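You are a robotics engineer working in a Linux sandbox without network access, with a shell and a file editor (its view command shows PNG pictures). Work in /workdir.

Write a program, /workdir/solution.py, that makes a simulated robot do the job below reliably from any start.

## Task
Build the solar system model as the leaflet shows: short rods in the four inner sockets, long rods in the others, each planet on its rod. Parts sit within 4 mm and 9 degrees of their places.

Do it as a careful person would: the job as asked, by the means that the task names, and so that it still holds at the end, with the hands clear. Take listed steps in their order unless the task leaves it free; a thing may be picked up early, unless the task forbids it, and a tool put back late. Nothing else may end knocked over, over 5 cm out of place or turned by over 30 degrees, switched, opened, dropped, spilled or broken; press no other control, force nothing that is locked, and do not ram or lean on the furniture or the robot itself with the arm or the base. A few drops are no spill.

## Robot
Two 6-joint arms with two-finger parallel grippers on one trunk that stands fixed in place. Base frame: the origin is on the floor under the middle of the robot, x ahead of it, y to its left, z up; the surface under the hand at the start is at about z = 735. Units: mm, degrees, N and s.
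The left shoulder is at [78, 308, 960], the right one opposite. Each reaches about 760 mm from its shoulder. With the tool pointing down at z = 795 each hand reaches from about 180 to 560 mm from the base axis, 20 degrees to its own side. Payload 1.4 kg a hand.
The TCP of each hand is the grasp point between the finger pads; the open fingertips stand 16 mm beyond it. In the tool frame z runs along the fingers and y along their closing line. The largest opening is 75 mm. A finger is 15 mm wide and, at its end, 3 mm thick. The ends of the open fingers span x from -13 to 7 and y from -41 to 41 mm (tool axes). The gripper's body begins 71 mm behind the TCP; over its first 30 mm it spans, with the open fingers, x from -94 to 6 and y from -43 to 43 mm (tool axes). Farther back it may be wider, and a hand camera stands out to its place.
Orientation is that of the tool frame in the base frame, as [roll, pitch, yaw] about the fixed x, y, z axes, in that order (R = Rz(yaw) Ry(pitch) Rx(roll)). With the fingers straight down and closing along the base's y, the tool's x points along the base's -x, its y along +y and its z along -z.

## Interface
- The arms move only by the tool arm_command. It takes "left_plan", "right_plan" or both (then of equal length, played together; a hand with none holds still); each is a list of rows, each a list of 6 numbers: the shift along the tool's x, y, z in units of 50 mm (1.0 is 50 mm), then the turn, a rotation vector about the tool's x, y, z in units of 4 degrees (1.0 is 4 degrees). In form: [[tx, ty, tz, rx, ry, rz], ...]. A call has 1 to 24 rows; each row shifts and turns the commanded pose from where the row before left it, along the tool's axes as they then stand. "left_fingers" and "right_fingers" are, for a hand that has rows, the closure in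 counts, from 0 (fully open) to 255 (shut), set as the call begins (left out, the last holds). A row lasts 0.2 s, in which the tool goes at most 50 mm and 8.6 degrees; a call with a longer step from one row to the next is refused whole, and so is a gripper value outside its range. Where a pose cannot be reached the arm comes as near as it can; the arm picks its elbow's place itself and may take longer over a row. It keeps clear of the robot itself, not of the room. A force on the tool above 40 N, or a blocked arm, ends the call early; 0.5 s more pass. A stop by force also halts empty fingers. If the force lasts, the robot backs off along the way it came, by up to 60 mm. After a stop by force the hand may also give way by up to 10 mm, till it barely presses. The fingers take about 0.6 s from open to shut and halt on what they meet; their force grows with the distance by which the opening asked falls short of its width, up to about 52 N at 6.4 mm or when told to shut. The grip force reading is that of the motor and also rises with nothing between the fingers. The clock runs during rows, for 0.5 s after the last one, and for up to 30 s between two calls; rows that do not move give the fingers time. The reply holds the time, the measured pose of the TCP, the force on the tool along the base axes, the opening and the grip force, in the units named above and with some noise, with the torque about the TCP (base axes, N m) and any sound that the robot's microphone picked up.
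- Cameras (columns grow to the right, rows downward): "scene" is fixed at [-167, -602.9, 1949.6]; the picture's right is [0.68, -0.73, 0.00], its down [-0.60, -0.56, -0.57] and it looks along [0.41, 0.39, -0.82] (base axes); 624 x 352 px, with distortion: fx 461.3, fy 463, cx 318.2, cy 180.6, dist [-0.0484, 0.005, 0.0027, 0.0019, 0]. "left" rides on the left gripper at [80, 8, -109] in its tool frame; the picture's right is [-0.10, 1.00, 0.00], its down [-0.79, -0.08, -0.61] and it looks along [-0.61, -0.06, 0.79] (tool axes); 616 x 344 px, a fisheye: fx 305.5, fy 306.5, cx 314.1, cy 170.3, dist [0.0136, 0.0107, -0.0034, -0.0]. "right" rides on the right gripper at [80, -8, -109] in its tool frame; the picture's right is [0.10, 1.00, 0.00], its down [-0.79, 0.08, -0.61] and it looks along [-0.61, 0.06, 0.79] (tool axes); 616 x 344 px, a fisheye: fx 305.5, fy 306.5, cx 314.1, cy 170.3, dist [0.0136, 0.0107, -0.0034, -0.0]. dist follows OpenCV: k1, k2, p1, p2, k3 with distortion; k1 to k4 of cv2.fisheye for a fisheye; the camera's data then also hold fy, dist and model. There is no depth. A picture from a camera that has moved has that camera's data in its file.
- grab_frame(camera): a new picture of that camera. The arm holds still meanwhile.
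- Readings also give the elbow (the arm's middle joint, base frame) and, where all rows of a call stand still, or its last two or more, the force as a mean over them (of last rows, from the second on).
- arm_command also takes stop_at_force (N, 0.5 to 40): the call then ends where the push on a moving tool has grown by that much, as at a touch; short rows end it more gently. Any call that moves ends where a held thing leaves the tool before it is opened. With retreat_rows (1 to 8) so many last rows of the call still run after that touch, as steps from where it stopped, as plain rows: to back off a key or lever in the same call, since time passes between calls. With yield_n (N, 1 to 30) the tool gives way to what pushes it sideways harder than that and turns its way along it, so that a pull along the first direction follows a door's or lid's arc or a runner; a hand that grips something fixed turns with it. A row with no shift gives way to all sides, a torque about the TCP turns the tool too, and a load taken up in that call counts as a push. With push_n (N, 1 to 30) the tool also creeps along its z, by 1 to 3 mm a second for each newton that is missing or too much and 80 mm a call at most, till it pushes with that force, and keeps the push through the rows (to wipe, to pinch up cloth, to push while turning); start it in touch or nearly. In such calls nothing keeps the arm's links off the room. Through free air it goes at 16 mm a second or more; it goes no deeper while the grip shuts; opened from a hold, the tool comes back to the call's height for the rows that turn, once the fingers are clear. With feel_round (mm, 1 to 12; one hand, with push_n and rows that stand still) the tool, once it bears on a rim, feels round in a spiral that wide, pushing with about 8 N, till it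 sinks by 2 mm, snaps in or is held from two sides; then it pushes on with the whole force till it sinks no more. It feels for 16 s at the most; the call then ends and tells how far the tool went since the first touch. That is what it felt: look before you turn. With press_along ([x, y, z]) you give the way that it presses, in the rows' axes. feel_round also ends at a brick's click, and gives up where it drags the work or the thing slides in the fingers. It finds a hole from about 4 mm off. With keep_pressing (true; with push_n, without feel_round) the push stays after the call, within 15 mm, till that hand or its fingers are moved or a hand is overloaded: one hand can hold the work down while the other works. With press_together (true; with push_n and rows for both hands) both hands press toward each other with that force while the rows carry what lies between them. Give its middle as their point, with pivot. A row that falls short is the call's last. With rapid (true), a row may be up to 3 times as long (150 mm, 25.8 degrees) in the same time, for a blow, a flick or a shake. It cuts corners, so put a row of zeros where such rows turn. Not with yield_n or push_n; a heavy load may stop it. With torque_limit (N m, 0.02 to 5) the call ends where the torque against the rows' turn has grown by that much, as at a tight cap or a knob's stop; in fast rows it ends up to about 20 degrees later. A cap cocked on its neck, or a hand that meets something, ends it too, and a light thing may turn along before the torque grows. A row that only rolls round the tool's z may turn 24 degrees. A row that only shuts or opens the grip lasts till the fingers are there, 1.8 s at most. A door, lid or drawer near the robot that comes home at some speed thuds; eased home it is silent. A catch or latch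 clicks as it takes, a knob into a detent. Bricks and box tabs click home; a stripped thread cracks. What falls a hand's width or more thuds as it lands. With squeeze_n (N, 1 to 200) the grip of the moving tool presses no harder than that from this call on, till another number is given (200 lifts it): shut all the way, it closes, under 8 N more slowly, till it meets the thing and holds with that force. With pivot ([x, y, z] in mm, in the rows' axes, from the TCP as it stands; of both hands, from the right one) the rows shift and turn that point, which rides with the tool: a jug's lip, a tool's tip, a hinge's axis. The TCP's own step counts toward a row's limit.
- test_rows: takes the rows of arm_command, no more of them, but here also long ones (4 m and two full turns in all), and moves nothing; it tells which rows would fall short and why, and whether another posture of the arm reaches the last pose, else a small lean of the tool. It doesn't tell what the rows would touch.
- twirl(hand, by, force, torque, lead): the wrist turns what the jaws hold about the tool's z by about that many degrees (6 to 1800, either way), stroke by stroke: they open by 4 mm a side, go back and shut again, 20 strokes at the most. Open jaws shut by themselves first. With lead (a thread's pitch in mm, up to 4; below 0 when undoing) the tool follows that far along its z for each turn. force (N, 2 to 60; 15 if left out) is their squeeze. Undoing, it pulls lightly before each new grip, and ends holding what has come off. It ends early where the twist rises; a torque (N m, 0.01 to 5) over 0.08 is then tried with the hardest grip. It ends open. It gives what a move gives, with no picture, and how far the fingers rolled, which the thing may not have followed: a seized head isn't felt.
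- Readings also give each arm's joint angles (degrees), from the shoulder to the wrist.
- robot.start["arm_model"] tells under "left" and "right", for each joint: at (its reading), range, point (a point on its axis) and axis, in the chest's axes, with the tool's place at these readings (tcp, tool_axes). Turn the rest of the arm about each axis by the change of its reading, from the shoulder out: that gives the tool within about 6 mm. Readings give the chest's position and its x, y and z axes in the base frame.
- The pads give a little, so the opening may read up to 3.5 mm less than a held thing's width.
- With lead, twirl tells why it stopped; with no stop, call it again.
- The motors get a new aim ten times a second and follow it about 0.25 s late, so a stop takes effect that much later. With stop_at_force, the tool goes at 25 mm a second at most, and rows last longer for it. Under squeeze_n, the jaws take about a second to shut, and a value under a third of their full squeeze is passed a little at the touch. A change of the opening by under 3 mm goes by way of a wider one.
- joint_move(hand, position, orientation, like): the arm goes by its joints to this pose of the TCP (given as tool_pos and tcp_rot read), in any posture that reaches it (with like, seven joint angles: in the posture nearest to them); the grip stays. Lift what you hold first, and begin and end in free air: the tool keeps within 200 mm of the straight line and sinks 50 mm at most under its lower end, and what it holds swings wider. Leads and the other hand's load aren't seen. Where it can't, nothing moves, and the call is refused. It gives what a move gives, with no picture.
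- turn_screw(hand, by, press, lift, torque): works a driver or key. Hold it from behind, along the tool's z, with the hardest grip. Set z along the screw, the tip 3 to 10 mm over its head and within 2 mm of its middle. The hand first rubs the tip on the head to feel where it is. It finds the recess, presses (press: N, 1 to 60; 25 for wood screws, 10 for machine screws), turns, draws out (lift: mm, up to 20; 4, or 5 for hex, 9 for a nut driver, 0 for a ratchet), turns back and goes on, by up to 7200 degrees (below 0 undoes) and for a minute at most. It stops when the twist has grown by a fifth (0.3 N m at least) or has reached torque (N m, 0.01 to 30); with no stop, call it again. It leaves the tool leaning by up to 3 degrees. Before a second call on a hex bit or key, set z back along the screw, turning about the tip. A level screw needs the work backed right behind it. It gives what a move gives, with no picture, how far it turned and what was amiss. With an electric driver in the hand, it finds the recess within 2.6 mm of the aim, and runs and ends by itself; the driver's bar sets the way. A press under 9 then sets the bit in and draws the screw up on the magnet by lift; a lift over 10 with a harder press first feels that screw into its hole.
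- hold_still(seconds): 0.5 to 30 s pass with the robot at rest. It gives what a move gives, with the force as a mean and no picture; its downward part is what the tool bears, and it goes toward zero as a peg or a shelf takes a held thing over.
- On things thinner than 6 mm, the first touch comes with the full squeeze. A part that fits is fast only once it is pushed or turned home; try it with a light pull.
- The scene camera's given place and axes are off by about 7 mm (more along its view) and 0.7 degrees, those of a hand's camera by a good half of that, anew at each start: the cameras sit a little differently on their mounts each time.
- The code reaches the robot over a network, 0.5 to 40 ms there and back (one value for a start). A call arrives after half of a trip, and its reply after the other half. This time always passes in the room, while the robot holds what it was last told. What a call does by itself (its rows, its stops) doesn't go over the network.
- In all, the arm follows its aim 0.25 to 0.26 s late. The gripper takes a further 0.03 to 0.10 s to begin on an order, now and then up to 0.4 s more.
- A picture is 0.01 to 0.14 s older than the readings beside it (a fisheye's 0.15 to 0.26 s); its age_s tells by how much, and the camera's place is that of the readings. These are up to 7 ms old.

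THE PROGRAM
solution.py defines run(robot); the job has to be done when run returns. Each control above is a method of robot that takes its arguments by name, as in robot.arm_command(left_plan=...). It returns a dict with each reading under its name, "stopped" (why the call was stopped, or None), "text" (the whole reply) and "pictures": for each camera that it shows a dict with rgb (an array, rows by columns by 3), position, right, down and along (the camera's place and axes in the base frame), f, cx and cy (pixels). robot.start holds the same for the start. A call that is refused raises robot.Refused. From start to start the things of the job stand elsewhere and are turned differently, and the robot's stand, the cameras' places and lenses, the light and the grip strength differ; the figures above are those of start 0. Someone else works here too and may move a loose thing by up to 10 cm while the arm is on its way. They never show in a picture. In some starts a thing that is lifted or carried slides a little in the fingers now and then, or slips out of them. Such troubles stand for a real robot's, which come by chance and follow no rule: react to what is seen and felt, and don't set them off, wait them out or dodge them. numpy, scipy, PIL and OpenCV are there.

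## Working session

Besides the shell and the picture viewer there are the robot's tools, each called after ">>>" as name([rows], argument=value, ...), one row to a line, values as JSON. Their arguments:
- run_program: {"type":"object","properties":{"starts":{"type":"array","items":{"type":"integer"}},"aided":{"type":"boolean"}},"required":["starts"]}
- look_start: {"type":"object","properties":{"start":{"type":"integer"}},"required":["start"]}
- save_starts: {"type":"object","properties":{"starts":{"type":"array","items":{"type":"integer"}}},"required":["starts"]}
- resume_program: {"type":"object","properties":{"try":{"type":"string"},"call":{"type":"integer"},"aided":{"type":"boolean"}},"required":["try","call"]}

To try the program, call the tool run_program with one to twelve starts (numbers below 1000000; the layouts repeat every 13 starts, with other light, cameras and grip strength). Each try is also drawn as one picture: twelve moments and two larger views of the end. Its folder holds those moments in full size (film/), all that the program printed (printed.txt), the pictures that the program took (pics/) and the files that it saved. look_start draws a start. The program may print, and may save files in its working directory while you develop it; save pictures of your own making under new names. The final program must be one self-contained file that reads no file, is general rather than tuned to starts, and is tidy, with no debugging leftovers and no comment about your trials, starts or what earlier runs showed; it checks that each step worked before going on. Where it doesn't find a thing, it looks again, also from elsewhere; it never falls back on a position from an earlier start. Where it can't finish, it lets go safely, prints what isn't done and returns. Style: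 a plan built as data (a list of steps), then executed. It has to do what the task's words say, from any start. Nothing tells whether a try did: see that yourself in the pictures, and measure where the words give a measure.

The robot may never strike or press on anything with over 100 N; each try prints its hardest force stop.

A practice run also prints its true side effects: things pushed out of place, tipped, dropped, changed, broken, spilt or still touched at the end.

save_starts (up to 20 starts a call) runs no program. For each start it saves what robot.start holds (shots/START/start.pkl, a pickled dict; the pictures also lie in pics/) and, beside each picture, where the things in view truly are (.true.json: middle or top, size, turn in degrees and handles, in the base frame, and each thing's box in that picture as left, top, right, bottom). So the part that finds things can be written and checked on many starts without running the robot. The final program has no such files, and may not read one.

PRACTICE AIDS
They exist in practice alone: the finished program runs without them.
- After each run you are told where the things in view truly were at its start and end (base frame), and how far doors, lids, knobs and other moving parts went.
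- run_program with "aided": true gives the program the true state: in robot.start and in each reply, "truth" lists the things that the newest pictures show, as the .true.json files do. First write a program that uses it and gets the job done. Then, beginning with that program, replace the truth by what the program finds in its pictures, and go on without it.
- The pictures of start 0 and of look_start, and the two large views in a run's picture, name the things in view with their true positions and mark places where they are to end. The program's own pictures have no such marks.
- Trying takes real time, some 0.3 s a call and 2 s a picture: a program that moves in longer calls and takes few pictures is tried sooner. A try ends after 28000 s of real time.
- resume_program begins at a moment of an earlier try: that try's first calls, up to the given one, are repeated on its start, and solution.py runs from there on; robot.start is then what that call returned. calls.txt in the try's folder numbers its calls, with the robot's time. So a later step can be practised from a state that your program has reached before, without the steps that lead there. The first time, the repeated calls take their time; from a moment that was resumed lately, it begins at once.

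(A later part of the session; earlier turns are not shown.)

```bash
cd /workdir; cat src/m_job.py src/z_main.py
```

```text
# ---------------------------------------------------------------- the job

VANTAGES = [("right", (330, -350, 960), 80, 0, OPEN), ("right", (400, -330, 970), 0, 10, 0),
            ("right", (420, -170, 1000), 15, 25, 0), ("right", (330, -70, 980), 25, 5, 0),
            ("left", (350, 90, 980), -20, 5, OPEN), ("left", (340, 260, 990), 0, 5, 0),
            ("left", (420, 130, 1010), -10, 25, 0)]
SWEEPS = [(0, 0, 0), (-60, -50, 10), (10, 50, -20)]
SEARCH_ORDER = ("Uranus", "Neptune", "Saturn", "Mars", "Jupiter", "Earth", "Mercury", "Venus")
NEAR = [(0, 0), (0, 0), (-1.3, 0)]
WIDE = [(0, 0), (1.3, 0), (-2.6, 0), (2.6, 0), (0, 1.2), (0, -1.2), (-3.9, 0), (3.9, 0)]


class Job:
    def __init__(self, robot):
        chest = np.array([0.0, 0.0, 960.0])
        self.estimate = Estimate({name: Chain(robot.start["arm_model"][name], chest) for name in HANDS})
        self.world = World(self.estimate)
        self.hands = self.world.hands = {name: Hand(robot, name, self.estimate) for name in HANDS}
        self.rods, self.planets = kit()
        self.world.parts = self.rods + list(self.planets.values())
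        self.strayed, self.first_views = set(), []

    # ---- getting about

    def other(self, hand):
        return next(other for other in self.hands.values() if other is not hand)

    def travel(self, hand, pose, fingers=None, alone=True):
        """Takes a hand to a pose through free air; the other one makes room first, unless both are needed."""
        if alone and self.other(hand).busy:
            self.park(self.other(hand))
        hand.busy, fingers = True, None if hand.load else fingers
        balls = np.vstack([hand_balls(max(hand.width, fingers or 0))] + ([hand.load.balls()] if hand.load else []))
        for pace in (1.0, 0.5, 0.5):
            route = plan_route(hand, Room(self.world, hand=self.other(hand)), hand.joints_for(pose), balls)
            hand.glide(route, pace, fingers=fingers)
            if norm(gap(hand.pose, pose)[:3]) < 10:
                break
        if not hand.reached(pose, 10):
            raise Trouble("the arm does not get there")

    def park(self, hand):
        self.travel(hand, frame(aimed(0, 5), [290, 470 * hand.side, 1020]), alone=False)
        hand.busy = False

    # ---- looking

    def look(self, hand, strict=False):
        """Takes a picture and corrects the estimate by it. When strict, all fixtures must be in their places."""
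        for again in (False, True):
            if again:
                hand.settle()
            view = hand.look()
            fits = {fixture: self.world.track(view, fixture) for fixture in (BASE, RACK, TRAY)
                    if self.estimate.knows(fixture.name) and fixture not in self.strayed}
            astray = [fixture for fixture, fit in fits.items() if fit.seen > 90 and fit.share < 0.35]
            if not astray:
                break
        self.strayed.update(astray)
        if strict and self.strayed:
            raise Trouble("something is not where it was")
        return self.world.place(view)

    def examine(self, point):
        """Takes a close look at a point from above."""
        options = {hand: plan_look(self.world, hand, point) for hand in self.hands.values()}
        hand = min(options, key=lambda hand: options[hand][0] + 0.7 * (not hand.busy) + 3 * bool(hand.load))
        if not np.isfinite(options[hand][0]):
            raise Unreachable("there is no way to look at it")
        self.travel(hand, options[hand][1], 0)
        return self.look(hand, strict=True)

    def sweep(self, shift=(0, 0, 0)):
        """Takes pictures of the whole table."""
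        views = []
        for name, position, yaw, pitch, fingers in VANTAGES:
            with contextlib.suppress(Unreachable):
                self.travel(self.hands[name], frame(aimed(yaw, pitch), np.add(position, shift)), fingers)
                views.append(self.look(self.hands[name]))
        return views

    def locate(self, fixture, views):
        """Finds a fixture anew, in these pictures or else in further ones."""
        for shift in [None] + SWEEPS[1:]:
            views = views if shift is None else self.sweep(shift)
            if self.world.locate(fixture, views):
                self.strayed.discard(fixture)
                return
            self.strayed.add(fixture)
        raise Trouble(f"the {fixture.name} is not to be found")

    def survey(self):
        """Calibrates the cameras and finds everything on the table."""
        views = self.sweep()
        for hand in self.hands.values():
            hand.calibrate([view for view in views if view.hand == hand.name])
        for fixture in (BASE, TRAY, RACK, LEAFLET):
            self.locate(fixture, views)
        views = self.first_views = [self.world.place(view) for view in views]
        ends = sorted((HOLDERS[:4], HOLDERS[4:]), key=lambda end: sum(tallness(self.world, views, seat) for seat in end))
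        for rod, holder in zip(self.rods, ends[0] + ends[1]):
            rod.settle(self.world, holder)
        for name in SEARCH_ORDER:
            for pose in search_planet(self.world, views, self.planets[name])[:1]:
                self.lay(self.planets[name], pose)

    # ---- keeping track of the loose parts

    def lay(self, part, pose):
        """Enters a part as being about here: in a seat, or else on the tray, the rack, the base or the table."""
        middle, axis = pose[:3, 3].copy(), pose[:3, 2]
        floor = np.nan_to_num(floor_under(self.world, middle[None])[0], nan=TABLE)
        if isinstance(part, Planet):
            axis, seats, near = axis if angle(axis, UP) > 12 else UP, PEGS, 12
            middle[2] = floor + part.height(angle(axis, UP))
        elif abs(axis[2]) > 0.8:
            axis, seats, near = UP, HOLDERS + list(ROD_SEATS.values()), 7
            middle[2] = floor + part.drop
        else:
            seats, flat = [], middle[2] < floor + part.radius + 2 and abs(axis[2]) < 0.1
            if flat:
                axis, middle[2] = axis * [1, 1, 0], floor + part.radius
        for seat in seats:
            if norm((seat.middle(self.world, part) - middle)[:2]) < near:
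                return part.settle(self.world, seat)
        on_tray = isinstance(part, Planet) and floor_under(self.world, middle[None], [TRAY])[0] > TABLE
        part.put(self.world, TRAY.name if on_tray else "table", middle, axis)

    def confirm(self, part):
        """Takes a close look at a part's place. Returns the picture; a part that doesn't show there is lost."""
        view = self.examine(part.where(self.world)[0])
        for mm in (6, 3):
            pose, match = check_part(self.world, view, part, mm)
            if match is None or match < part.SURE:
                part.lose()
                break
            self.lay(part, pose)
        return view

    def search(self, part, views):
        if isinstance(part, Planet):
            return search_planet(self.world, views, part)
        return search_rod(self.world, views, self.first_views, part)

    def find(self, part, views=()):
        """Looks for a part, in these pictures first and then from all round."""
        for shift in [None] + SWEEPS:
            views = views if shift is None else self.sweep(shift)
            for pose in self.search(part, views)[:3] if views else ():
                self.lay(part, pose)
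                with contextlib.suppress(Unreachable):
                    self.confirm(part)
                    if part.bearer:
                        return
                part.lose()
        raise Trouble(f"the {part.name} is not to be found")

    def make_sure_of(self, planet):
        """Checks where a planet and its loose neighbours lie now."""
        if not planet.bearer:
            return self.find(planet)
        point = planet.where(self.world)[0]
        view, gone = self.confirm(planet), []
        for other in self.planets.values():
            if other is not planet and self.loose(other) and norm(other.where(self.world)[0] - point) < 190:
                pose, match = check_part(self.world, view, other, 4)
                if match is not None and match < 0.3:
                    other.lose()
                    gone.append(other)
                elif match is not None and match > 0.6:
                    self.lay(other, pose)
        if not planet.bearer:
            self.find(planet, [view])
        for other in gone:
            with contextlib.suppress(Trouble):
                self.find(other, [view])

    @staticmethod
    def loose(planet):
        return planet.bearer in ("table", TRAY.name)

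    # ---- taking a part and knowing how it is held

    def check_load(self, hand):
        if hand.load and hand.width < 3:
            hand.load.lose()
            hand.load = None
            raise Trouble("the part has left the fingers")

    def pick(self, grasp):
        hand, part = grasp.hand, grasp.part
        if hand is None:
            raise Unreachable("there is no way to take it")
        self.travel(hand, shifted(grasp.pose(self.world), -STANDOFF * grasp.R[:, 2]), grasp.opening)
        view = self.look(hand, strict=True)
        if isinstance(part, Planet) or not part.seat:
            pose, match = check_part(self.world, view, part, 5 if isinstance(part, Planet) else 1.5)
            if match is not None and match < part.SURE - 0.1:
                part.lose()
                raise Trouble(f"the {part.name} is not where it was")
            if not part.seat or norm(gap(pose, part.pose(self.world))[:3]) > 3.5:
                part.put(self.world, part.bearer, pose[:3, 3], pose[:3, 2])
        doubt = 0.8 if part.seat else 2.5, 0.9
        hand.close_in(grasp.pose(self.world))
        if not hand.reached(grasp.pose(self.world), 7):
            hand.back_off()
            raise Trouble(f"the hand does not get to the {part.name}")
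        if part.lying:
            hand.press(grasp.pose(self.world)[2, 3])
        hand.grip(0)
        if abs(hand.width + 1.3 - part.width) > 4.5:
            hand.grip(grasp.opening)
            hand.back_off()
            part.lose()
            raise Trouble(f"the fingers did not close on the {part.name}")
        self.look(hand)
        part.put(self.world, hand.name, *part.where(self.world))
        part.middle[1] = 0
        part.axis = unit(part.axis * [1, not part.level_grip, 1])
        if isinstance(part, Rod) and part.axis[2] > 0:
            part.axis = -part.axis
        hand.load, upright = part, hand.pose[2, :3]
        hand.line(shifted(hand.pose, UP * (part.depth + 14)), 0.15)
        self.check_load(hand)
        if isinstance(part, Planet):
            pose = follow_planet(self.world, self.look(hand), part, doubt, upright)
            part.put(self.world, hand.name, pose[:3, 3], pose[:3, 2])
        return hand

    def watch(self, hand):
        """Looks at what the hand holds and at what lies beyond it, and follows a part that has slid."""
        self.check_load(hand)
        part, view = hand.load, self.look(hand, strict=True)
        if isinstance(part, Planet):
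            pose = follow_planet(self.world, view, part, (0.6, 2.0), hand.pose[2, :3])
        else:
            pose = follow_rod(self.world, view, part)
        if norm(carry(pose, -UP * part.drop) - carry(part.pose(self.world), -UP * part.drop)) > 0.9:
            part.put(self.world, hand.name, pose[:3, 3], pose[:3, 2])

    def inspect(self, hand):
        """Shows the held planet to the other hand's camera to find its hole. Returns how far it was from its guess."""
        planet, other = hand.load, self.other(hand)
        R, stage = aimed(-45 * other.side, 60), np.array([300.0, 60.0 * other.side, 1070.0])
        mount = self.estimate.mount[other.name]
        post = frame(R, stage - R @ carry(mount, 270 * unit([0, -0.28, 1])))
        sights = []
        for way in (-90, -35, 50):
            R = turns_about(turn([0, 1, 0], way) @ UP, unit(carry(post, mount[:3, 3]) - stage))
            p = stage - R @ planet.middle
            pose = cheapest(R, p, awkwardness(hand, Room(self.world), R, p, hand.width, margin=0.5), "show it")
            self.travel(hand, pose, alone=not sights)
            if not sights:
                sights.append(sight_of(self.world, self.look(hand), planet, 1.5))
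                self.travel(other, post, 0, alone=False)
            self.check_load(hand)
            sights.append(sight_of(self.world, self.look(other), planet, 4.0))
        self.park(other)
        axis = find_hole(planet, sights, hand.width)
        off = angle(axis, planet.axis)
        if off > 4:
            planet.axis = axis
        return off

    # ---- putting a part somewhere

    def release(self, hand):
        part = hand.load
        hand.grip(opening_for(part))
        part.put(self.world, "table", *part.where(self.world))
        hand.load = None
        hand.back_off()

    def set_down(self, hand, taker):
        """Sets the held planet down at a free place, as upright as the hold allows."""
        planet, pose = hand.load, plan_rest(self.world, hand, taker)
        self.travel(hand, shifted(pose, UP * 25))
        self.watch(hand)
        hand.stroke(shifted(pose, UP * 5), 0.6)
        hand.press(pose[2, 3] - 3)
        self.release(hand)
        self.lay(planet, planet.pose(self.world))

    def seat(self, hand, seat, offsets):
        """Lowers the load into a seat, aiming off by each of these offsets in turn. Returns whether it went home."""
        part, world = hand.load, self.world
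        R = plan_hold(world, hand, seat.middle(world, part))[:3, :3]
        aside = unit(R[:, 1] * [1, 1, 0])
        ahead = np.cross(aside, UP)

        def pose(offset):
            upright = swing(R @ part.axis, UP) @ R
            return frame(upright, seat.middle(world, part) + offset - upright @ part.middle)

        def miss():
            middle, axis = part.where(world)
            return middle - axis * part.drop - (seat.middle(world, part) - UP * part.drop)

        self.travel(hand, pose(UP * part.hover))
        strokes, above = 0, part.depth + 3
        for tries, (forward, sideways) in enumerate(offsets):
            self.watch(hand)
            offset = (forward - R[:, 2] @ ahead) * ahead + sideways * aside
            for count in range(6):
                strokes += 1
                aim = pose(offset + UP * (above + 2 * (strokes == 1)))
                hand.stroke(aim, max(1 / strokes, 0.35))
                held_up = hand.pose[2, 3] - aim[2, 3]
                if held_up > (2.5 if strokes > 1 else 5):
                    above = min(above + held_up, part.hover - 6)
                self.look(hand, strict=True)
                if norm((miss() - offset)[:2]) < 0.6 + 0.1 * count:
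                    break
            height = hand.press(hand.pose[2, 3] - miss()[2], part.depth - 4)
            self.check_load(hand)
            if -3.8 < height < min(3.5 + 2.5 * tries, part.depth - 6.5):
                self.release(hand)
                part.settle(world, seat)
                match = check_part(world, self.look(hand), part, 1.5)[1]
                if match is not None and match < 0.3:
                    part.lose()
                    raise Trouble(f"the {part.name} did not stay")
                return True
            hand.line(shifted(hand.pose, UP * (part.hover - height)), 0.15, trust=0)
        return False

    # ---- the steps

    def occupant(self, seat):
        return next((part for part in self.world.parts if part.seat is seat), None)

    def plant(self, hand, seat):
        if not self.seat(hand, seat, NEAR + WIDE[1:]):
            raise Trouble("the rod does not go in")

    def stow(self, hand):
        """Stands the held rod in a free holder that the hand reaches."""
        for holder in HOLDERS:
            if hand.load and not self.occupant(holder):
                with contextlib.suppress(Unreachable):
                    self.plant(hand, holder)

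    def stand_rod(self, name, kind):
        seat = ROD_SEATS[name]
        hand = next((hand for hand in self.hands.values() if hand.load), None) or self.fetch_rod(seat, kind)
        try:
            self.plant(hand, seat)
        except Unreachable:
            self.stow(hand)
            raise

    def fetch_rod(self, seat, kind):
        """Takes a rod for a socket; one that is awkward to bring there changes hands in a free holder first."""
        rods = [rod for rod in self.rods if rod.name == kind and rod.bearer and rod.seat not in ROD_SEATS.values()]
        if not rods:
            raise Trouble("no rod is left")
        rods = [rod for rod in rods if not rod.seat][:1] or rods
        axes, later = seating_costs(self.world, rods[0], seat.middle(self.world, rods[0]))
        grasp = best_grasp(self.world, rods, axes, later)
        if grasp.cost > 1.8:
            relay = plan_relay(self.world, rods, [free for free in HOLDERS if not self.occupant(free)], axes, later)
            if relay[0].cost + 1.2 < grasp.cost:
                self.plant(self.pick(relay[0]), relay[1])
                grasp = best_grasp(self.world, rods, axes, later)
        return self.pick(grasp)

    def mount_planet(self, name, kind):
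        planet, rod = self.planets[kind], self.occupant(ROD_SEATS[name])
        if rod is None:
            raise Trouble("its rod is not there")
        seat = Seat(BASE, SOCKETS[name], rod.seat.point[2] + rod.length - planet.depth)
        axes, later = seating_costs(self.world, planet, seat.middle(self.world, planet))
        taker = min(later, key=lambda hand: later[hand].min())
        for moves in range(7):
            self.make_sure_of(planet)
            upright = angle(planet.where(self.world)[1], UP) < 12
            grasp = best_grasp(self.world, [planet], axes, later) if upright else Grasp()
            least = later[taker].min() + (1.2 if moves == 0 else 4.0)
            shift = plan_shift(self.world, planet, taker) if grasp.cost > least + 0.4 else Grasp()
            if shift.cost + least < grasp.cost:
                hand = self.pick(shift)
                if not upright:
                    self.inspect(hand)
            else:
                hand = self.pick(grasp)
                if self.seat(hand, seat, NEAR) or self.inspect(hand) < 9 and self.seat(hand, seat, WIDE):
                    return
            self.set_down(hand, taker)
        raise Trouble("it does not go on its rod")

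    def recover(self):
        """Gets clear after a trouble, and finds out what has changed."""
        for hand in self.hands.values():
            if hand.load:
                hand.grip(0)
                with contextlib.suppress(Trouble):
                    self.check_load(hand)
                    hand.line(shifted(hand.pose, UP * 25), 0.15)
        if self.strayed:
            views = self.sweep()
            for fixture in list(self.strayed):
                self.locate(fixture, views)
        for hand in self.hands.values():
            if isinstance(hand.load, Planet):
                self.set_down(hand, hand)
        for rod in self.rods:
            if not rod.bearer:
                with contextlib.suppress(Trouble):
                    self.find(rod)

    def let_go(self):
        """Puts away whatever the hands still hold."""
        for hand, _ in itertools.product(self.hands.values(), range(2)):
            with contextlib.suppress(Trouble):
                if isinstance(hand.load, Rod):
                    self.stow(hand)
                elif hand.load:
                    self.set_down(hand, hand)

    def holds(self, step):
        """Whether what a step is to bring about is so, as far as is known."""
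        if step.action == "stand_rod":
            return self.occupant(ROD_SEATS[step.socket]) is not None
        return self.planets[step.part].bearer == BASE.name

    def attempt(self, step):
        """Does a step, and tries again after a trouble."""
        for tries in range(5):
            try:
                if tries or self.strayed:
                    self.recover()
                if not self.holds(step):
                    getattr(self, step.action)(step.socket, step.part)
                return
            except Trouble as trouble:
                print(f"{step}: {trouble}")
        self.let_go()

    def review(self):
        """Looks at the model from two sides, and forgets the planets that are not on their rods after all."""
        views = []
        for hand in self.hands.values():
            with contextlib.suppress(Unreachable):
                cost, pose = plan_look(self.world, hand, carry(self.world.axes(BASE.name), UP * 80))
                self.travel(hand, pose, 0)
                views.append(self.look(hand))
        for planet in self.planets.values():
            if planet.bearer == BASE.name:
                matches = [check_part(self.world, view, planet, 2.5)[1] for view in views]
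                if max([match for match in matches if match is not None], default=1) < 0.3:
                    planet.lose()


# ---------------------------------------------------------------- the plan

class Step(collections.namedtuple("Step", "action socket part")):
    def __str__(self):
        if self.action == "stand_rod":
            return f"a {self.part} in the socket of {self.socket}"
        return f"{self.part} on its rod"


INNER, OUTER = ("Mercury", "Venus", "Earth", "Mars"), ("Jupiter", "Saturn", "Uranus", "Neptune")
PLAN = ([Step("stand_rod", name, "short rod") for name in INNER] + [Step("mount_planet", name, name) for name in INNER]
        + [Step("stand_rod", name, "long rod") for name in OUTER] + [Step("mount_planet", name, name) for name in OUTER])


def run(robot):
    job = Job(robot)
    try:
        job.survey()
        for _ in range(2):
            for step in PLAN:
                job.attempt(step)
            job.review()
            if all(map(job.holds, PLAN)):
                break
    except Trouble as trouble:
        print(f"Stopped: {trouble}")
    job.let_go()
    for hand in job.hands.values():
        with contextlib.suppress(Trouble):
            job.park(hand)
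    undone = [str(step) for step in PLAN if not job.holds(step)]
    print("Not done: " + "; ".join(undone) if undone else "The model is built.")
```

```bash
cd /workdir; cat src/a_geometry.py src/b_edges.py src/c_kinematics.py
```

```text
"""Builds the solar system model: rods into the sockets of the base, then each planet on its rod."""
import collections
import contextlib
import itertools
import math

import cv2
import numpy as np
from scipy import ndimage

UP = np.array([0.0, 0.0, 1.0])
DEGREE = math.pi / 180


# ---------------------------------------------------------------- geometry

def unit(v):
    v = np.asarray(v, float)
    return v / np.maximum(np.linalg.norm(v, axis=-1, keepdims=True), 1e-12)


def norm(v):
    return float(np.linalg.norm(v))


def rot(v):
    """Rotation matrix of a rotation vector."""
    return cv2.Rodrigues(np.asarray(v, float))[0]


def rotvec(R):
    v = 0.5 * np.array([R[2, 1] - R[1, 2], R[0, 2] - R[2, 0], R[1, 0] - R[0, 1]])
    s, c = norm(v), 0.5 * (np.trace(R) - 1)
    if s > 1e-3 or c > 0:
        return v * (math.atan2(s, c) / s if s > 1e-12 else 1.0)
    return cv2.Rodrigues(R)[0].ravel()


def turn(axis, degrees):
    return rot(np.asarray(axis, float) * math.radians(degrees))


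def angle(a, b):
    return math.degrees(math.acos(np.clip(unit(a) @ unit(b), -1, 1)))


def swing(a, b):
    """The smallest rotation that takes direction a to direction b."""
    return turn(unit(np.cross(a, b)), angle(a, b))


def across(a):
    """Two unit vectors that are square to a and to each other."""
    u = unit(np.cross(a, UP if abs(unit(a)[2]) < 0.9 else [1.0, 0.0, 0.0]))
    return u, np.cross(unit(a), u)


def basis(axis):
    return np.column_stack([*across(axis), unit(axis)])


def frame(R, p):
    T = np.eye(4)
    T[:3, :3], T[:3, 3] = R, p
    return T


def inv(T):
    return frame(T[:3, :3].T, -T[:3, :3].T @ T[:3, 3])


def carry(T, points):
    return np.asarray(points, float) @ T[:3, :3].T + T[:3, 3]


def shifted(T, d):
    return frame(T[:3, :3], T[:3, 3] + d)


def nudged(T, d):
    """T shifted by d[:3] and turned about its own origin by d[3:], both in the outer axes."""
    return frame(rot(d[3:]) @ T[:3, :3], T[:3, 3] + d[:3])


def gap(A, B):
    """The nudge that takes pose B to pose A."""
    return np.concatenate([A[:3, 3] - B[:3, 3], rotvec(A[:3, :3] @ B[:3, :3].T)])


def spread_of(mm, degrees, axes=np.eye(3)):
    """The covariance of a nudge that is about this large along and about the given axes."""
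    sizes = np.concatenate([np.broadcast_to(mm, 3), np.broadcast_to(degrees, 3) * DEGREE])
    root = np.kron(np.eye(2), axes) * sizes
    return root @ root.T


def from_euler(angles):
    return turn(UP, angles[2]) @ turn([0, 1, 0], angles[1]) @ turn([1, 0, 0], angles[0])


def aimed(yaw, pitch, roll=0.0):
    """Tool axes: fingers down, leaned forward by pitch towards the heading yaw, rolled about the fingers."""
    return turn(UP, yaw) @ turn([0, 1, 0], -pitch) @ np.diag([-1.0, 1.0, -1.0]) @ turn(UP, roll)


class Picture:
    """A camera picture with its lens; points and rays are in the camera's axes."""

    def __init__(self, data):
        self.rgb = np.asarray(data["rgb"], np.float32)
        self.size = np.array(self.rgb.shape[1::-1])
        self.focal = np.array([data["f"], data.get("fy", data["f"])], float)
        self.middle = np.array([data["cx"], data["cy"]], float)
        self.dist = np.asarray(data.get("dist", np.zeros(5)), float)
        self.fisheye = data.get("model") == "fisheye"
        u, _, vt = np.linalg.svd(np.column_stack([data["right"], data["down"], data["along"]]))
        self.given = frame(u @ vt, data["position"])
        self.pose = self.given

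    def _bend(self, theta):
        k, t = self.dist, theta * theta
        return theta * (1 + t * (k[0] + t * (k[1] + t * (k[2] + t * k[3]))))

    def _distort(self, xy):
        k1, k2, p1, p2, k3 = self.dist[:5]
        x, y = xy[..., 0], xy[..., 1]
        r2 = np.minimum(x * x + y * y, 2.0)
        radial = 1 + r2 * (k1 + r2 * (k2 + r2 * k3))
        return np.stack([x * radial + 2 * p1 * x * y + p2 * (r2 + 2 * x * x),
                         y * radial + p1 * (r2 + 2 * y * y) + 2 * p2 * x * y], -1)

    def pixels(self, points):
        P = np.asarray(points, float)
        if self.fisheye:
            r = np.maximum(np.hypot(P[..., 0], P[..., 1]), 1e-9)
            xy = P[..., :2] * (self._bend(np.minimum(np.arctan2(r, P[..., 2]), 1.6)) / r)[..., None]
        else:
            xy = self._distort(P[..., :2] / np.maximum(P[..., 2:], 1e-3))
        return xy * self.focal + self.middle

    def rays(self, pixels):
        seen = (np.asarray(pixels, float) - self.middle) / self.focal
        if self.fisheye:
            r = np.maximum(np.linalg.norm(seen, axis=-1), 1e-9)
            theta = r.copy()
            for _ in range(8):
                theta = theta + 0.9 * (r - self._bend(theta))
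            return np.concatenate([seen * (np.sin(theta) / r)[..., None], np.cos(theta)[..., None]], -1)
        xy = seen.copy()
        for _ in range(8):
            xy = xy + seen - self._distort(xy)
        return unit(np.concatenate([xy, np.ones_like(xy[..., :1])], -1))

    def project(self, points):
        """Pixels of points of the room."""
        return self.pixels(carry(inv(self.pose), points))

    def on_plane(self, pixels, z):
        """Where the rays of these pixels meet the level plane at height z."""
        d = self.rays(pixels) @ self.pose[:3, :3].T
        return self.pose[:3, 3] + d * ((z - self.pose[2, 3]) / np.minimum(d[..., 2:], -1e-3))

    def inside(self, pixels, margin=0):
        return np.all((pixels >= margin) & (pixels <= self.size - 1 - margin), axis=-1)

    def sample(self, pixels, image=None):
        image = self.rgb if image is None else image
        flat = np.asarray(pixels, np.float32).reshape(-1, 2)
        grid = np.pad(flat, ((0, 256 - len(flat) % 256), (0, 0))).reshape(-1, 256, 2)
        out = cv2.remap(image, grid, None, cv2.INTER_LINEAR, borderMode=cv2.BORDER_REPLICATE)
        return out.reshape(-1, *image.shape[2:])[:len(flat)].reshape(np.shape(pixels)[:-1] + image.shape[2:])


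# ---------------------------------------------------------------- outlines and edges

class Outline:
    """Points on the visible outline of a thing, each with its tangent and its outward direction (or none)."""

    def __init__(self, points, tangents, outward, part=0):
        self.points = np.asarray(points, float).reshape(-1, 3)
        self.tangents = np.broadcast_to(tangents, self.points.shape)
        self.outward = np.broadcast_to(outward, self.points.shape)
        self.part = np.broadcast_to(part, len(self.points))

    def __len__(self):
        return len(self.points)

    def __getitem__(self, keep):
        return Outline(self.points[keep], self.tangents[keep], self.outward[keep], self.part[keep])

    def flipped(self):
        return Outline(self.points, self.tangents, -self.outward, self.part)


def joined(outlines):
    return Outline(*(np.concatenate([getattr(o, name) for o in outlines])
                     for name in ("points", "tangents", "outward", "part")))


def circle(middle, axis, radius, count, part=0):
    u, v = across(axis)
    a = (np.arange(count) + 0.5)[:, None] * (2 * np.pi / count)
    out = np.cos(a) * u + np.sin(a) * v
    return Outline(middle + radius * out, np.cross(unit(axis), out), out, part)


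def segment(a, b, outward, count, part=0):
    a, b = np.asarray(a, float), np.asarray(b, float)
    s = (np.arange(count) + 0.5)[:, None] / count
    return Outline(a + s * (b - a), unit(b - a), unit(outward), part)


def ball_outline(eye, middle, radius, count, part=0):
    sight = np.asarray(eye) - middle
    k = min(radius / norm(sight), 0.99)
    return circle(middle + unit(sight) * radius * k, sight, radius * math.sqrt(1 - k * k), count, part)


def post_outline(eye, foot, top, radius, round_count, side_count, part=0):
    """The outline of a cylinder, as its foot's arc, its two sides and its top's arc."""
    foot, top = np.asarray(foot, float), np.asarray(top, float)
    axis = unit(top - foot)
    sight = eye - foot
    flat = sight - axis * (sight @ axis)
    k = min(radius / max(norm(flat), 1e-6), 1.0)
    arcs = []
    for end, way in ((foot, -axis), (top, axis)):
        ring = circle(end, axis, radius, round_count, part)
        near = ring.outward @ unit(flat) > k
        arcs.append(ring[~near if (eye - end) @ way > 0 else near])
    sides = []
    for sign in (1, -1):
        out = k * unit(flat) + sign * math.sqrt(1 - k * k) * np.cross(axis, unit(flat))
        sides.append(segment(foot + radius * out, top + radius * out, out, side_count if k < 1 else 0, part))
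    return arcs[0], joined(sides), arcs[1]


def hidden(eye, points, solids):
    """Which points lie behind one of the solids, each a capsule (end, end, radius)."""
    mask = np.zeros(len(points), bool)
    length = np.linalg.norm(points - eye, axis=1)
    d = (points - eye) / length[:, None]
    for a, b, radius in solids:
        e, w = b - a, a - eye
        de, dw = d @ e, d @ w
        s = np.clip((de * dw - e @ w) / np.maximum(e @ e - de * de, 1e-6), 0, 1)
        t = np.clip(dw + s * de, 0, length)
        mask |= np.linalg.norm(w + s[:, None] * e - t[:, None] * d, axis=1) < radius
    return mask


def find_edges(picture, to_camera, outline, reach, likeness=None, blocked=None):
    """Looks along the normal of each outline point for the edge in the picture.

    likeness is an image that is 1 inside the outline and 0 outside. Returns the outline points that
    found an edge, the edges' pixels, their normals, and how many points were in view.
    """
    P = carry(to_camera, outline.points)
    R = to_camera[:3, :3]
    at = picture.pixels(P)
    along = unit(picture.pixels(P + 0.2 * outline.tangents @ R.T) - at)
    normal = np.stack([-along[:, 1], along[:, 0]], 1)
    side = np.sum(normal * (picture.pixels(P + 0.2 * outline.outward @ R.T) - at), 1)
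    normal *= np.where(side < 0, -1, 1)[:, None]
    keep = picture.inside(at, 3) & (P[:, 2] > 5)
    if blocked is not None and len(at):
        keep &= picture.sample(at, blocked) < 0.5
    outline, at, along, normal, side = outline[keep], at[keep], along[keep], normal[keep], side[keep]
    if not len(at):
        return outline, at, normal, 0
    s = np.arange(-reach - 3, reach + 3.01, 0.5)
    line = at[:, None] + s[None, :, None] * normal[:, None]
    colours = sum(picture.sample(line + k * along[:, None]) for k in (-0.8, 0, 0.8)) / 3
    slope = np.linalg.norm(ndimage.gaussian_filter1d(colours, 1.4, axis=1, order=1), axis=2) * 2
    score = slope / (slope + 6.0)
    if likeness is not None:
        like = ndimage.uniform_filter1d(picture.sample(line, likeness), 3, axis=1)
        score *= np.clip(np.roll(like, 5, 1) - np.roll(like, -5, 1) + 9 * (side == 0)[:, None], 0, 1)
    peak = (slope >= np.roll(slope, 1, 1)) & (slope > np.roll(slope, -1, 1)) & (np.abs(s) <= reach)
    score = score * peak * picture.inside(line, 2)
    if blocked is not None:
        score = score * (picture.sample(line, blocked) < 0.5)
    best = np.argmax(score * np.exp(-0.5 * (s / (1.2 * reach)) ** 2), 1).clip(1, len(s) - 2)
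    n = np.arange(len(at))
    a, b, c = slope[n, best - 1], slope[n, best], slope[n, best + 1]
    offset = s[best] + 0.25 * (c - a) / np.maximum(2 * b - a - c, 1e-6)
    good = score[n, best] > 0.15
    return outline[good], (at + offset[:, None] * normal)[good], normal[good], len(at)


def pixel_slopes(picture, P, normals):
    """How far each point's image moves along its normal as the point moves in the camera's axes."""
    at = picture.pixels(P)
    return np.stack([np.sum((picture.pixels(P + 0.05 * e) - at) * normals, 1) / 0.05 for e in np.eye(3)], 1)


class Fit:
    """A thing's pose in the camera's axes, what the edges tell about it, and how many of them agree."""

    def __init__(self, pose, seen=0, parts=(), information=None, pull=None):
        self.pose, self.seen, self.parts = pose, seen, np.asarray(parts, int)
        self.information = np.zeros((6, 6)) if information is None else information
        self.pull = np.zeros(6) if pull is None else pull
        self.hits = len(self.parts)
        self.share = self.hits / max(seen, 1)
        self.good = self.hits >= 25 and self.share >= 0.55
        self.match = 0.0


def fit_pose(picture, guess, spread, outline_of, reaches, likeness=None, blocked=None):
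    """Fits a thing's pose in the camera's axes to the edges in a picture.

    spread is the covariance of the guess (as a nudge), outline_of gives the thing's outline for an
    eye in the thing's own axes, and reaches are the search distances of the rounds, in pixels.
    """
    pose, prior = guess, np.linalg.inv(spread)
    fit = Fit(pose)
    for reach in reaches:
        found, pixels, normals, seen = find_edges(picture, pose, outline_of(inv(pose)[:3, 3]), reach,
                                                  likeness, blocked)
        if len(found) < 4:
            return Fit(pose, seen)
        width = max(0.7, reach / 2)
        for scale in (2 * width, width, width, width):
            P = carry(pose, found.points)
            miss = np.sum((pixels - picture.pixels(P)) * normals, 1)
            slopes = pixel_slopes(picture, P, normals)
            J = np.hstack([slopes, np.cross(P - pose[:3, 3], slopes)])
            w = (1 + (miss / scale) ** 2) ** -2 / scale ** 2
            information, pull = J.T @ (J * w[:, None]), J.T @ (w * miss)
            step = np.linalg.solve(information + prior, pull + prior @ gap(guess, pose))
            pose = nudged(pose, step)
        fit = Fit(pose, seen, found.part[np.abs(miss) < 1.0], information, pull - information @ step)
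    return fit


def chroma(rgb):
    """Colour without its brightness."""
    logs = np.log(np.asarray(rgb, np.float32) + 6.0)
    return np.stack([logs[..., 0] - logs[..., 2], logs[..., 1] - 0.5 * (logs[..., 0] + logs[..., 2])], -1)


# ---------------------------------------------------------------- the arms' kinematics

JOINTS = [0, 1, 3, 4, 5, 6]


def spin(axis, radians):
    """Rotation matrices about one axis, for an array of angles."""
    K = np.cross(np.eye(3), axis)
    a = np.asarray(radians)[..., None, None]
    return np.eye(3) + np.sin(a) * K + (1 - np.cos(a)) * (K @ K)


def wrap(radians):
    return (radians + np.pi) % (2 * np.pi) - np.pi


class Chain:
    """One arm as its motors report it: a turntable, three joints in a plane, a side joint and a roll."""

    def __init__(self, model, chest):
        self.at = np.radians(np.array(model["at"], float)[JOINTS])
        self.limits = np.radians(np.array(model["range"], float)[JOINTS])
        self.points = np.array(model["point"], float)[JOINTS] + chest
        self.axes = unit(np.array(model["axis"], float)[JOINTS])
        u, _, vt = np.linalg.svd(np.array(model["tool_axes"], float).T)
        self.rest = frame(u @ vt, np.array(model["tcp"], float) + chest)
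        self.foot = self.points[0]
        self.ahead = unit(np.cross(self.axes[1], UP))
        self.wrist = self.points[5] + self.axes[5] * ((self.points[4] - self.points[5]) @ self.axes[5])
        self.wrist_in_tool = carry(inv(self.rest), self.wrist)
        upper, lower = (self._flat(self.points[i + 1] - self.points[i]) for i in (1, 2))
        self.straight, self.links = self.at[2] + np.angle(lower / upper), (abs(upper), abs(lower))
        self.limits[2, 0] = max(self.limits[2, 0], self.straight + math.radians(8))

    def forward(self, q):
        """The tool's pose, and the matrix that turns joint steps into a nudge of the tool."""
        T, points, axes = np.eye(4), [], []
        for point, axis, change in zip(self.points, self.axes, q - self.at):
            points.append(carry(T, point))
            axes.append(T[:3, :3] @ axis)
            R = rot(axis * change)
            T = T @ frame(R, point - R @ point)
        T = T @ self.rest
        return T, np.hstack([np.cross(axes, T[:3, 3] - np.array(points)), axes]).T

    def _flat(self, v):
        return v @ self.ahead + 1j * v[..., 2]

    def inverse(self, R, p):
        """Joint angles for arrays of tool poses; a pose out of reach gets a straight elbow."""
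        wrist = p + R @ self.wrist_in_tool - self.foot
        heading = wrap(np.arctan2(wrist[:, 1], wrist[:, 0]) - math.atan2(self.ahead[1], self.ahead[0]))
        back = spin(UP, -heading)
        R, wrist = back @ R, np.einsum("nij,nj->ni", back, wrist)
        shoulder, elbow, knuckle, rest_wrist = (self._flat(v - self.foot) for v in (*self.points[1:4], self.wrist))
        last = self._flat(R[:, :, 2])
        last = last / np.maximum(np.abs(last), 1e-9) * abs(rest_wrist - knuckle)
        reach = self._flat(wrist) - last - shoulder
        upper, lower = elbow - shoulder, knuckle - elbow
        cosine = (abs(upper) ** 2 + np.abs(reach) ** 2 - abs(lower) ** 2) / (2 * abs(upper) * np.abs(reach))
        first = reach / np.abs(reach) * abs(upper) * np.exp(1j * np.arccos(np.clip(cosine, -1, 1)))
        a, b, c = (-np.angle(now / then) for now, then in
                   ((first, upper), (reach - first, lower), (last, rest_wrist - knuckle)))
        local = spin(self.axes[1], -c) @ R
        side, z0 = self.axes[4], self.rest[:3, 2]
        lean = np.arctan2(np.cross(z0, local[:, :, 2]) @ side, local[:, :, 2] @ z0)
        x = np.einsum("nij,nj->ni", spin(side, -lean), local[:, :, 0])
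        roll = np.arctan2(np.cross(self.rest[:3, 0], x) @ self.axes[5], x @ self.rest[:3, 0])
        q = self.at + np.stack([heading * self.axes[0][2], a, b - a, c - b, lean, roll], 1)
        middle = self.limits.mean(1)
        return middle + wrap(q - middle)

    def room(self, q):
        """How far, in degrees, these joint angles stay from the nearest end."""
        return np.degrees(np.minimum(q - self.limits[:, 0], self.limits[:, 1] - q).min(-1))

    def slack(self, q):
        """How much farther the arm could stretch, in mm."""
        upper, lower = self.links
        return upper + lower - np.abs(upper + lower * np.exp(1j * (q[..., 2] - self.straight)))

    def solve(self, T):
        """Exact joint angles for one tool pose."""
        q = self.inverse(T[None, :3, :3], T[None, :3, 3])[0]
        for _ in range(2):
            now, J = self.forward(q)
            q = q + np.clip(np.linalg.lstsq(J, gap(T, now), rcond=1e-7)[0], -0.01, 0.01)
        return q

    def forearm(self, q):
        """Points along the forearm, for an array of joint angles."""
        change = q - self.at
        shoulder, elbow, knuckle = (self._flat(point - self.foot) for point in self.points[1:4])
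        upper = shoulder + (elbow - shoulder) * np.exp(-1j * change[:, 1:2])
        flat = upper + (knuckle - elbow) * np.exp(-1j * (change[:, 1:2] + change[:, 2:3])) * np.linspace(0.3, 1, 5)
        ahead = spin(self.axes[0], change[:, 0]) @ self.ahead
        return self.foot + flat.real[..., None] * ahead[:, None] + flat.imag[..., None] * UP

    def loads(self, q):
        """The weight's torque on the three joints of the arm's plane, roughly, in N m."""
        change = np.cumsum((q - self.at)[..., 1:4], axis=-1)
        ends = (self.points[2], self.points[3], self.rest[:3, 3] - 100 * self.rest[:3, 2])
        links = np.array([self._flat(b - a) for a, b in zip(self.points[1:4], ends)])
        moments = (links * np.exp(-1j * change)).real * [0.030, 0.018, 0.011]
        return np.cumsum(moments[..., ::-1], axis=-1)[..., ::-1]
```

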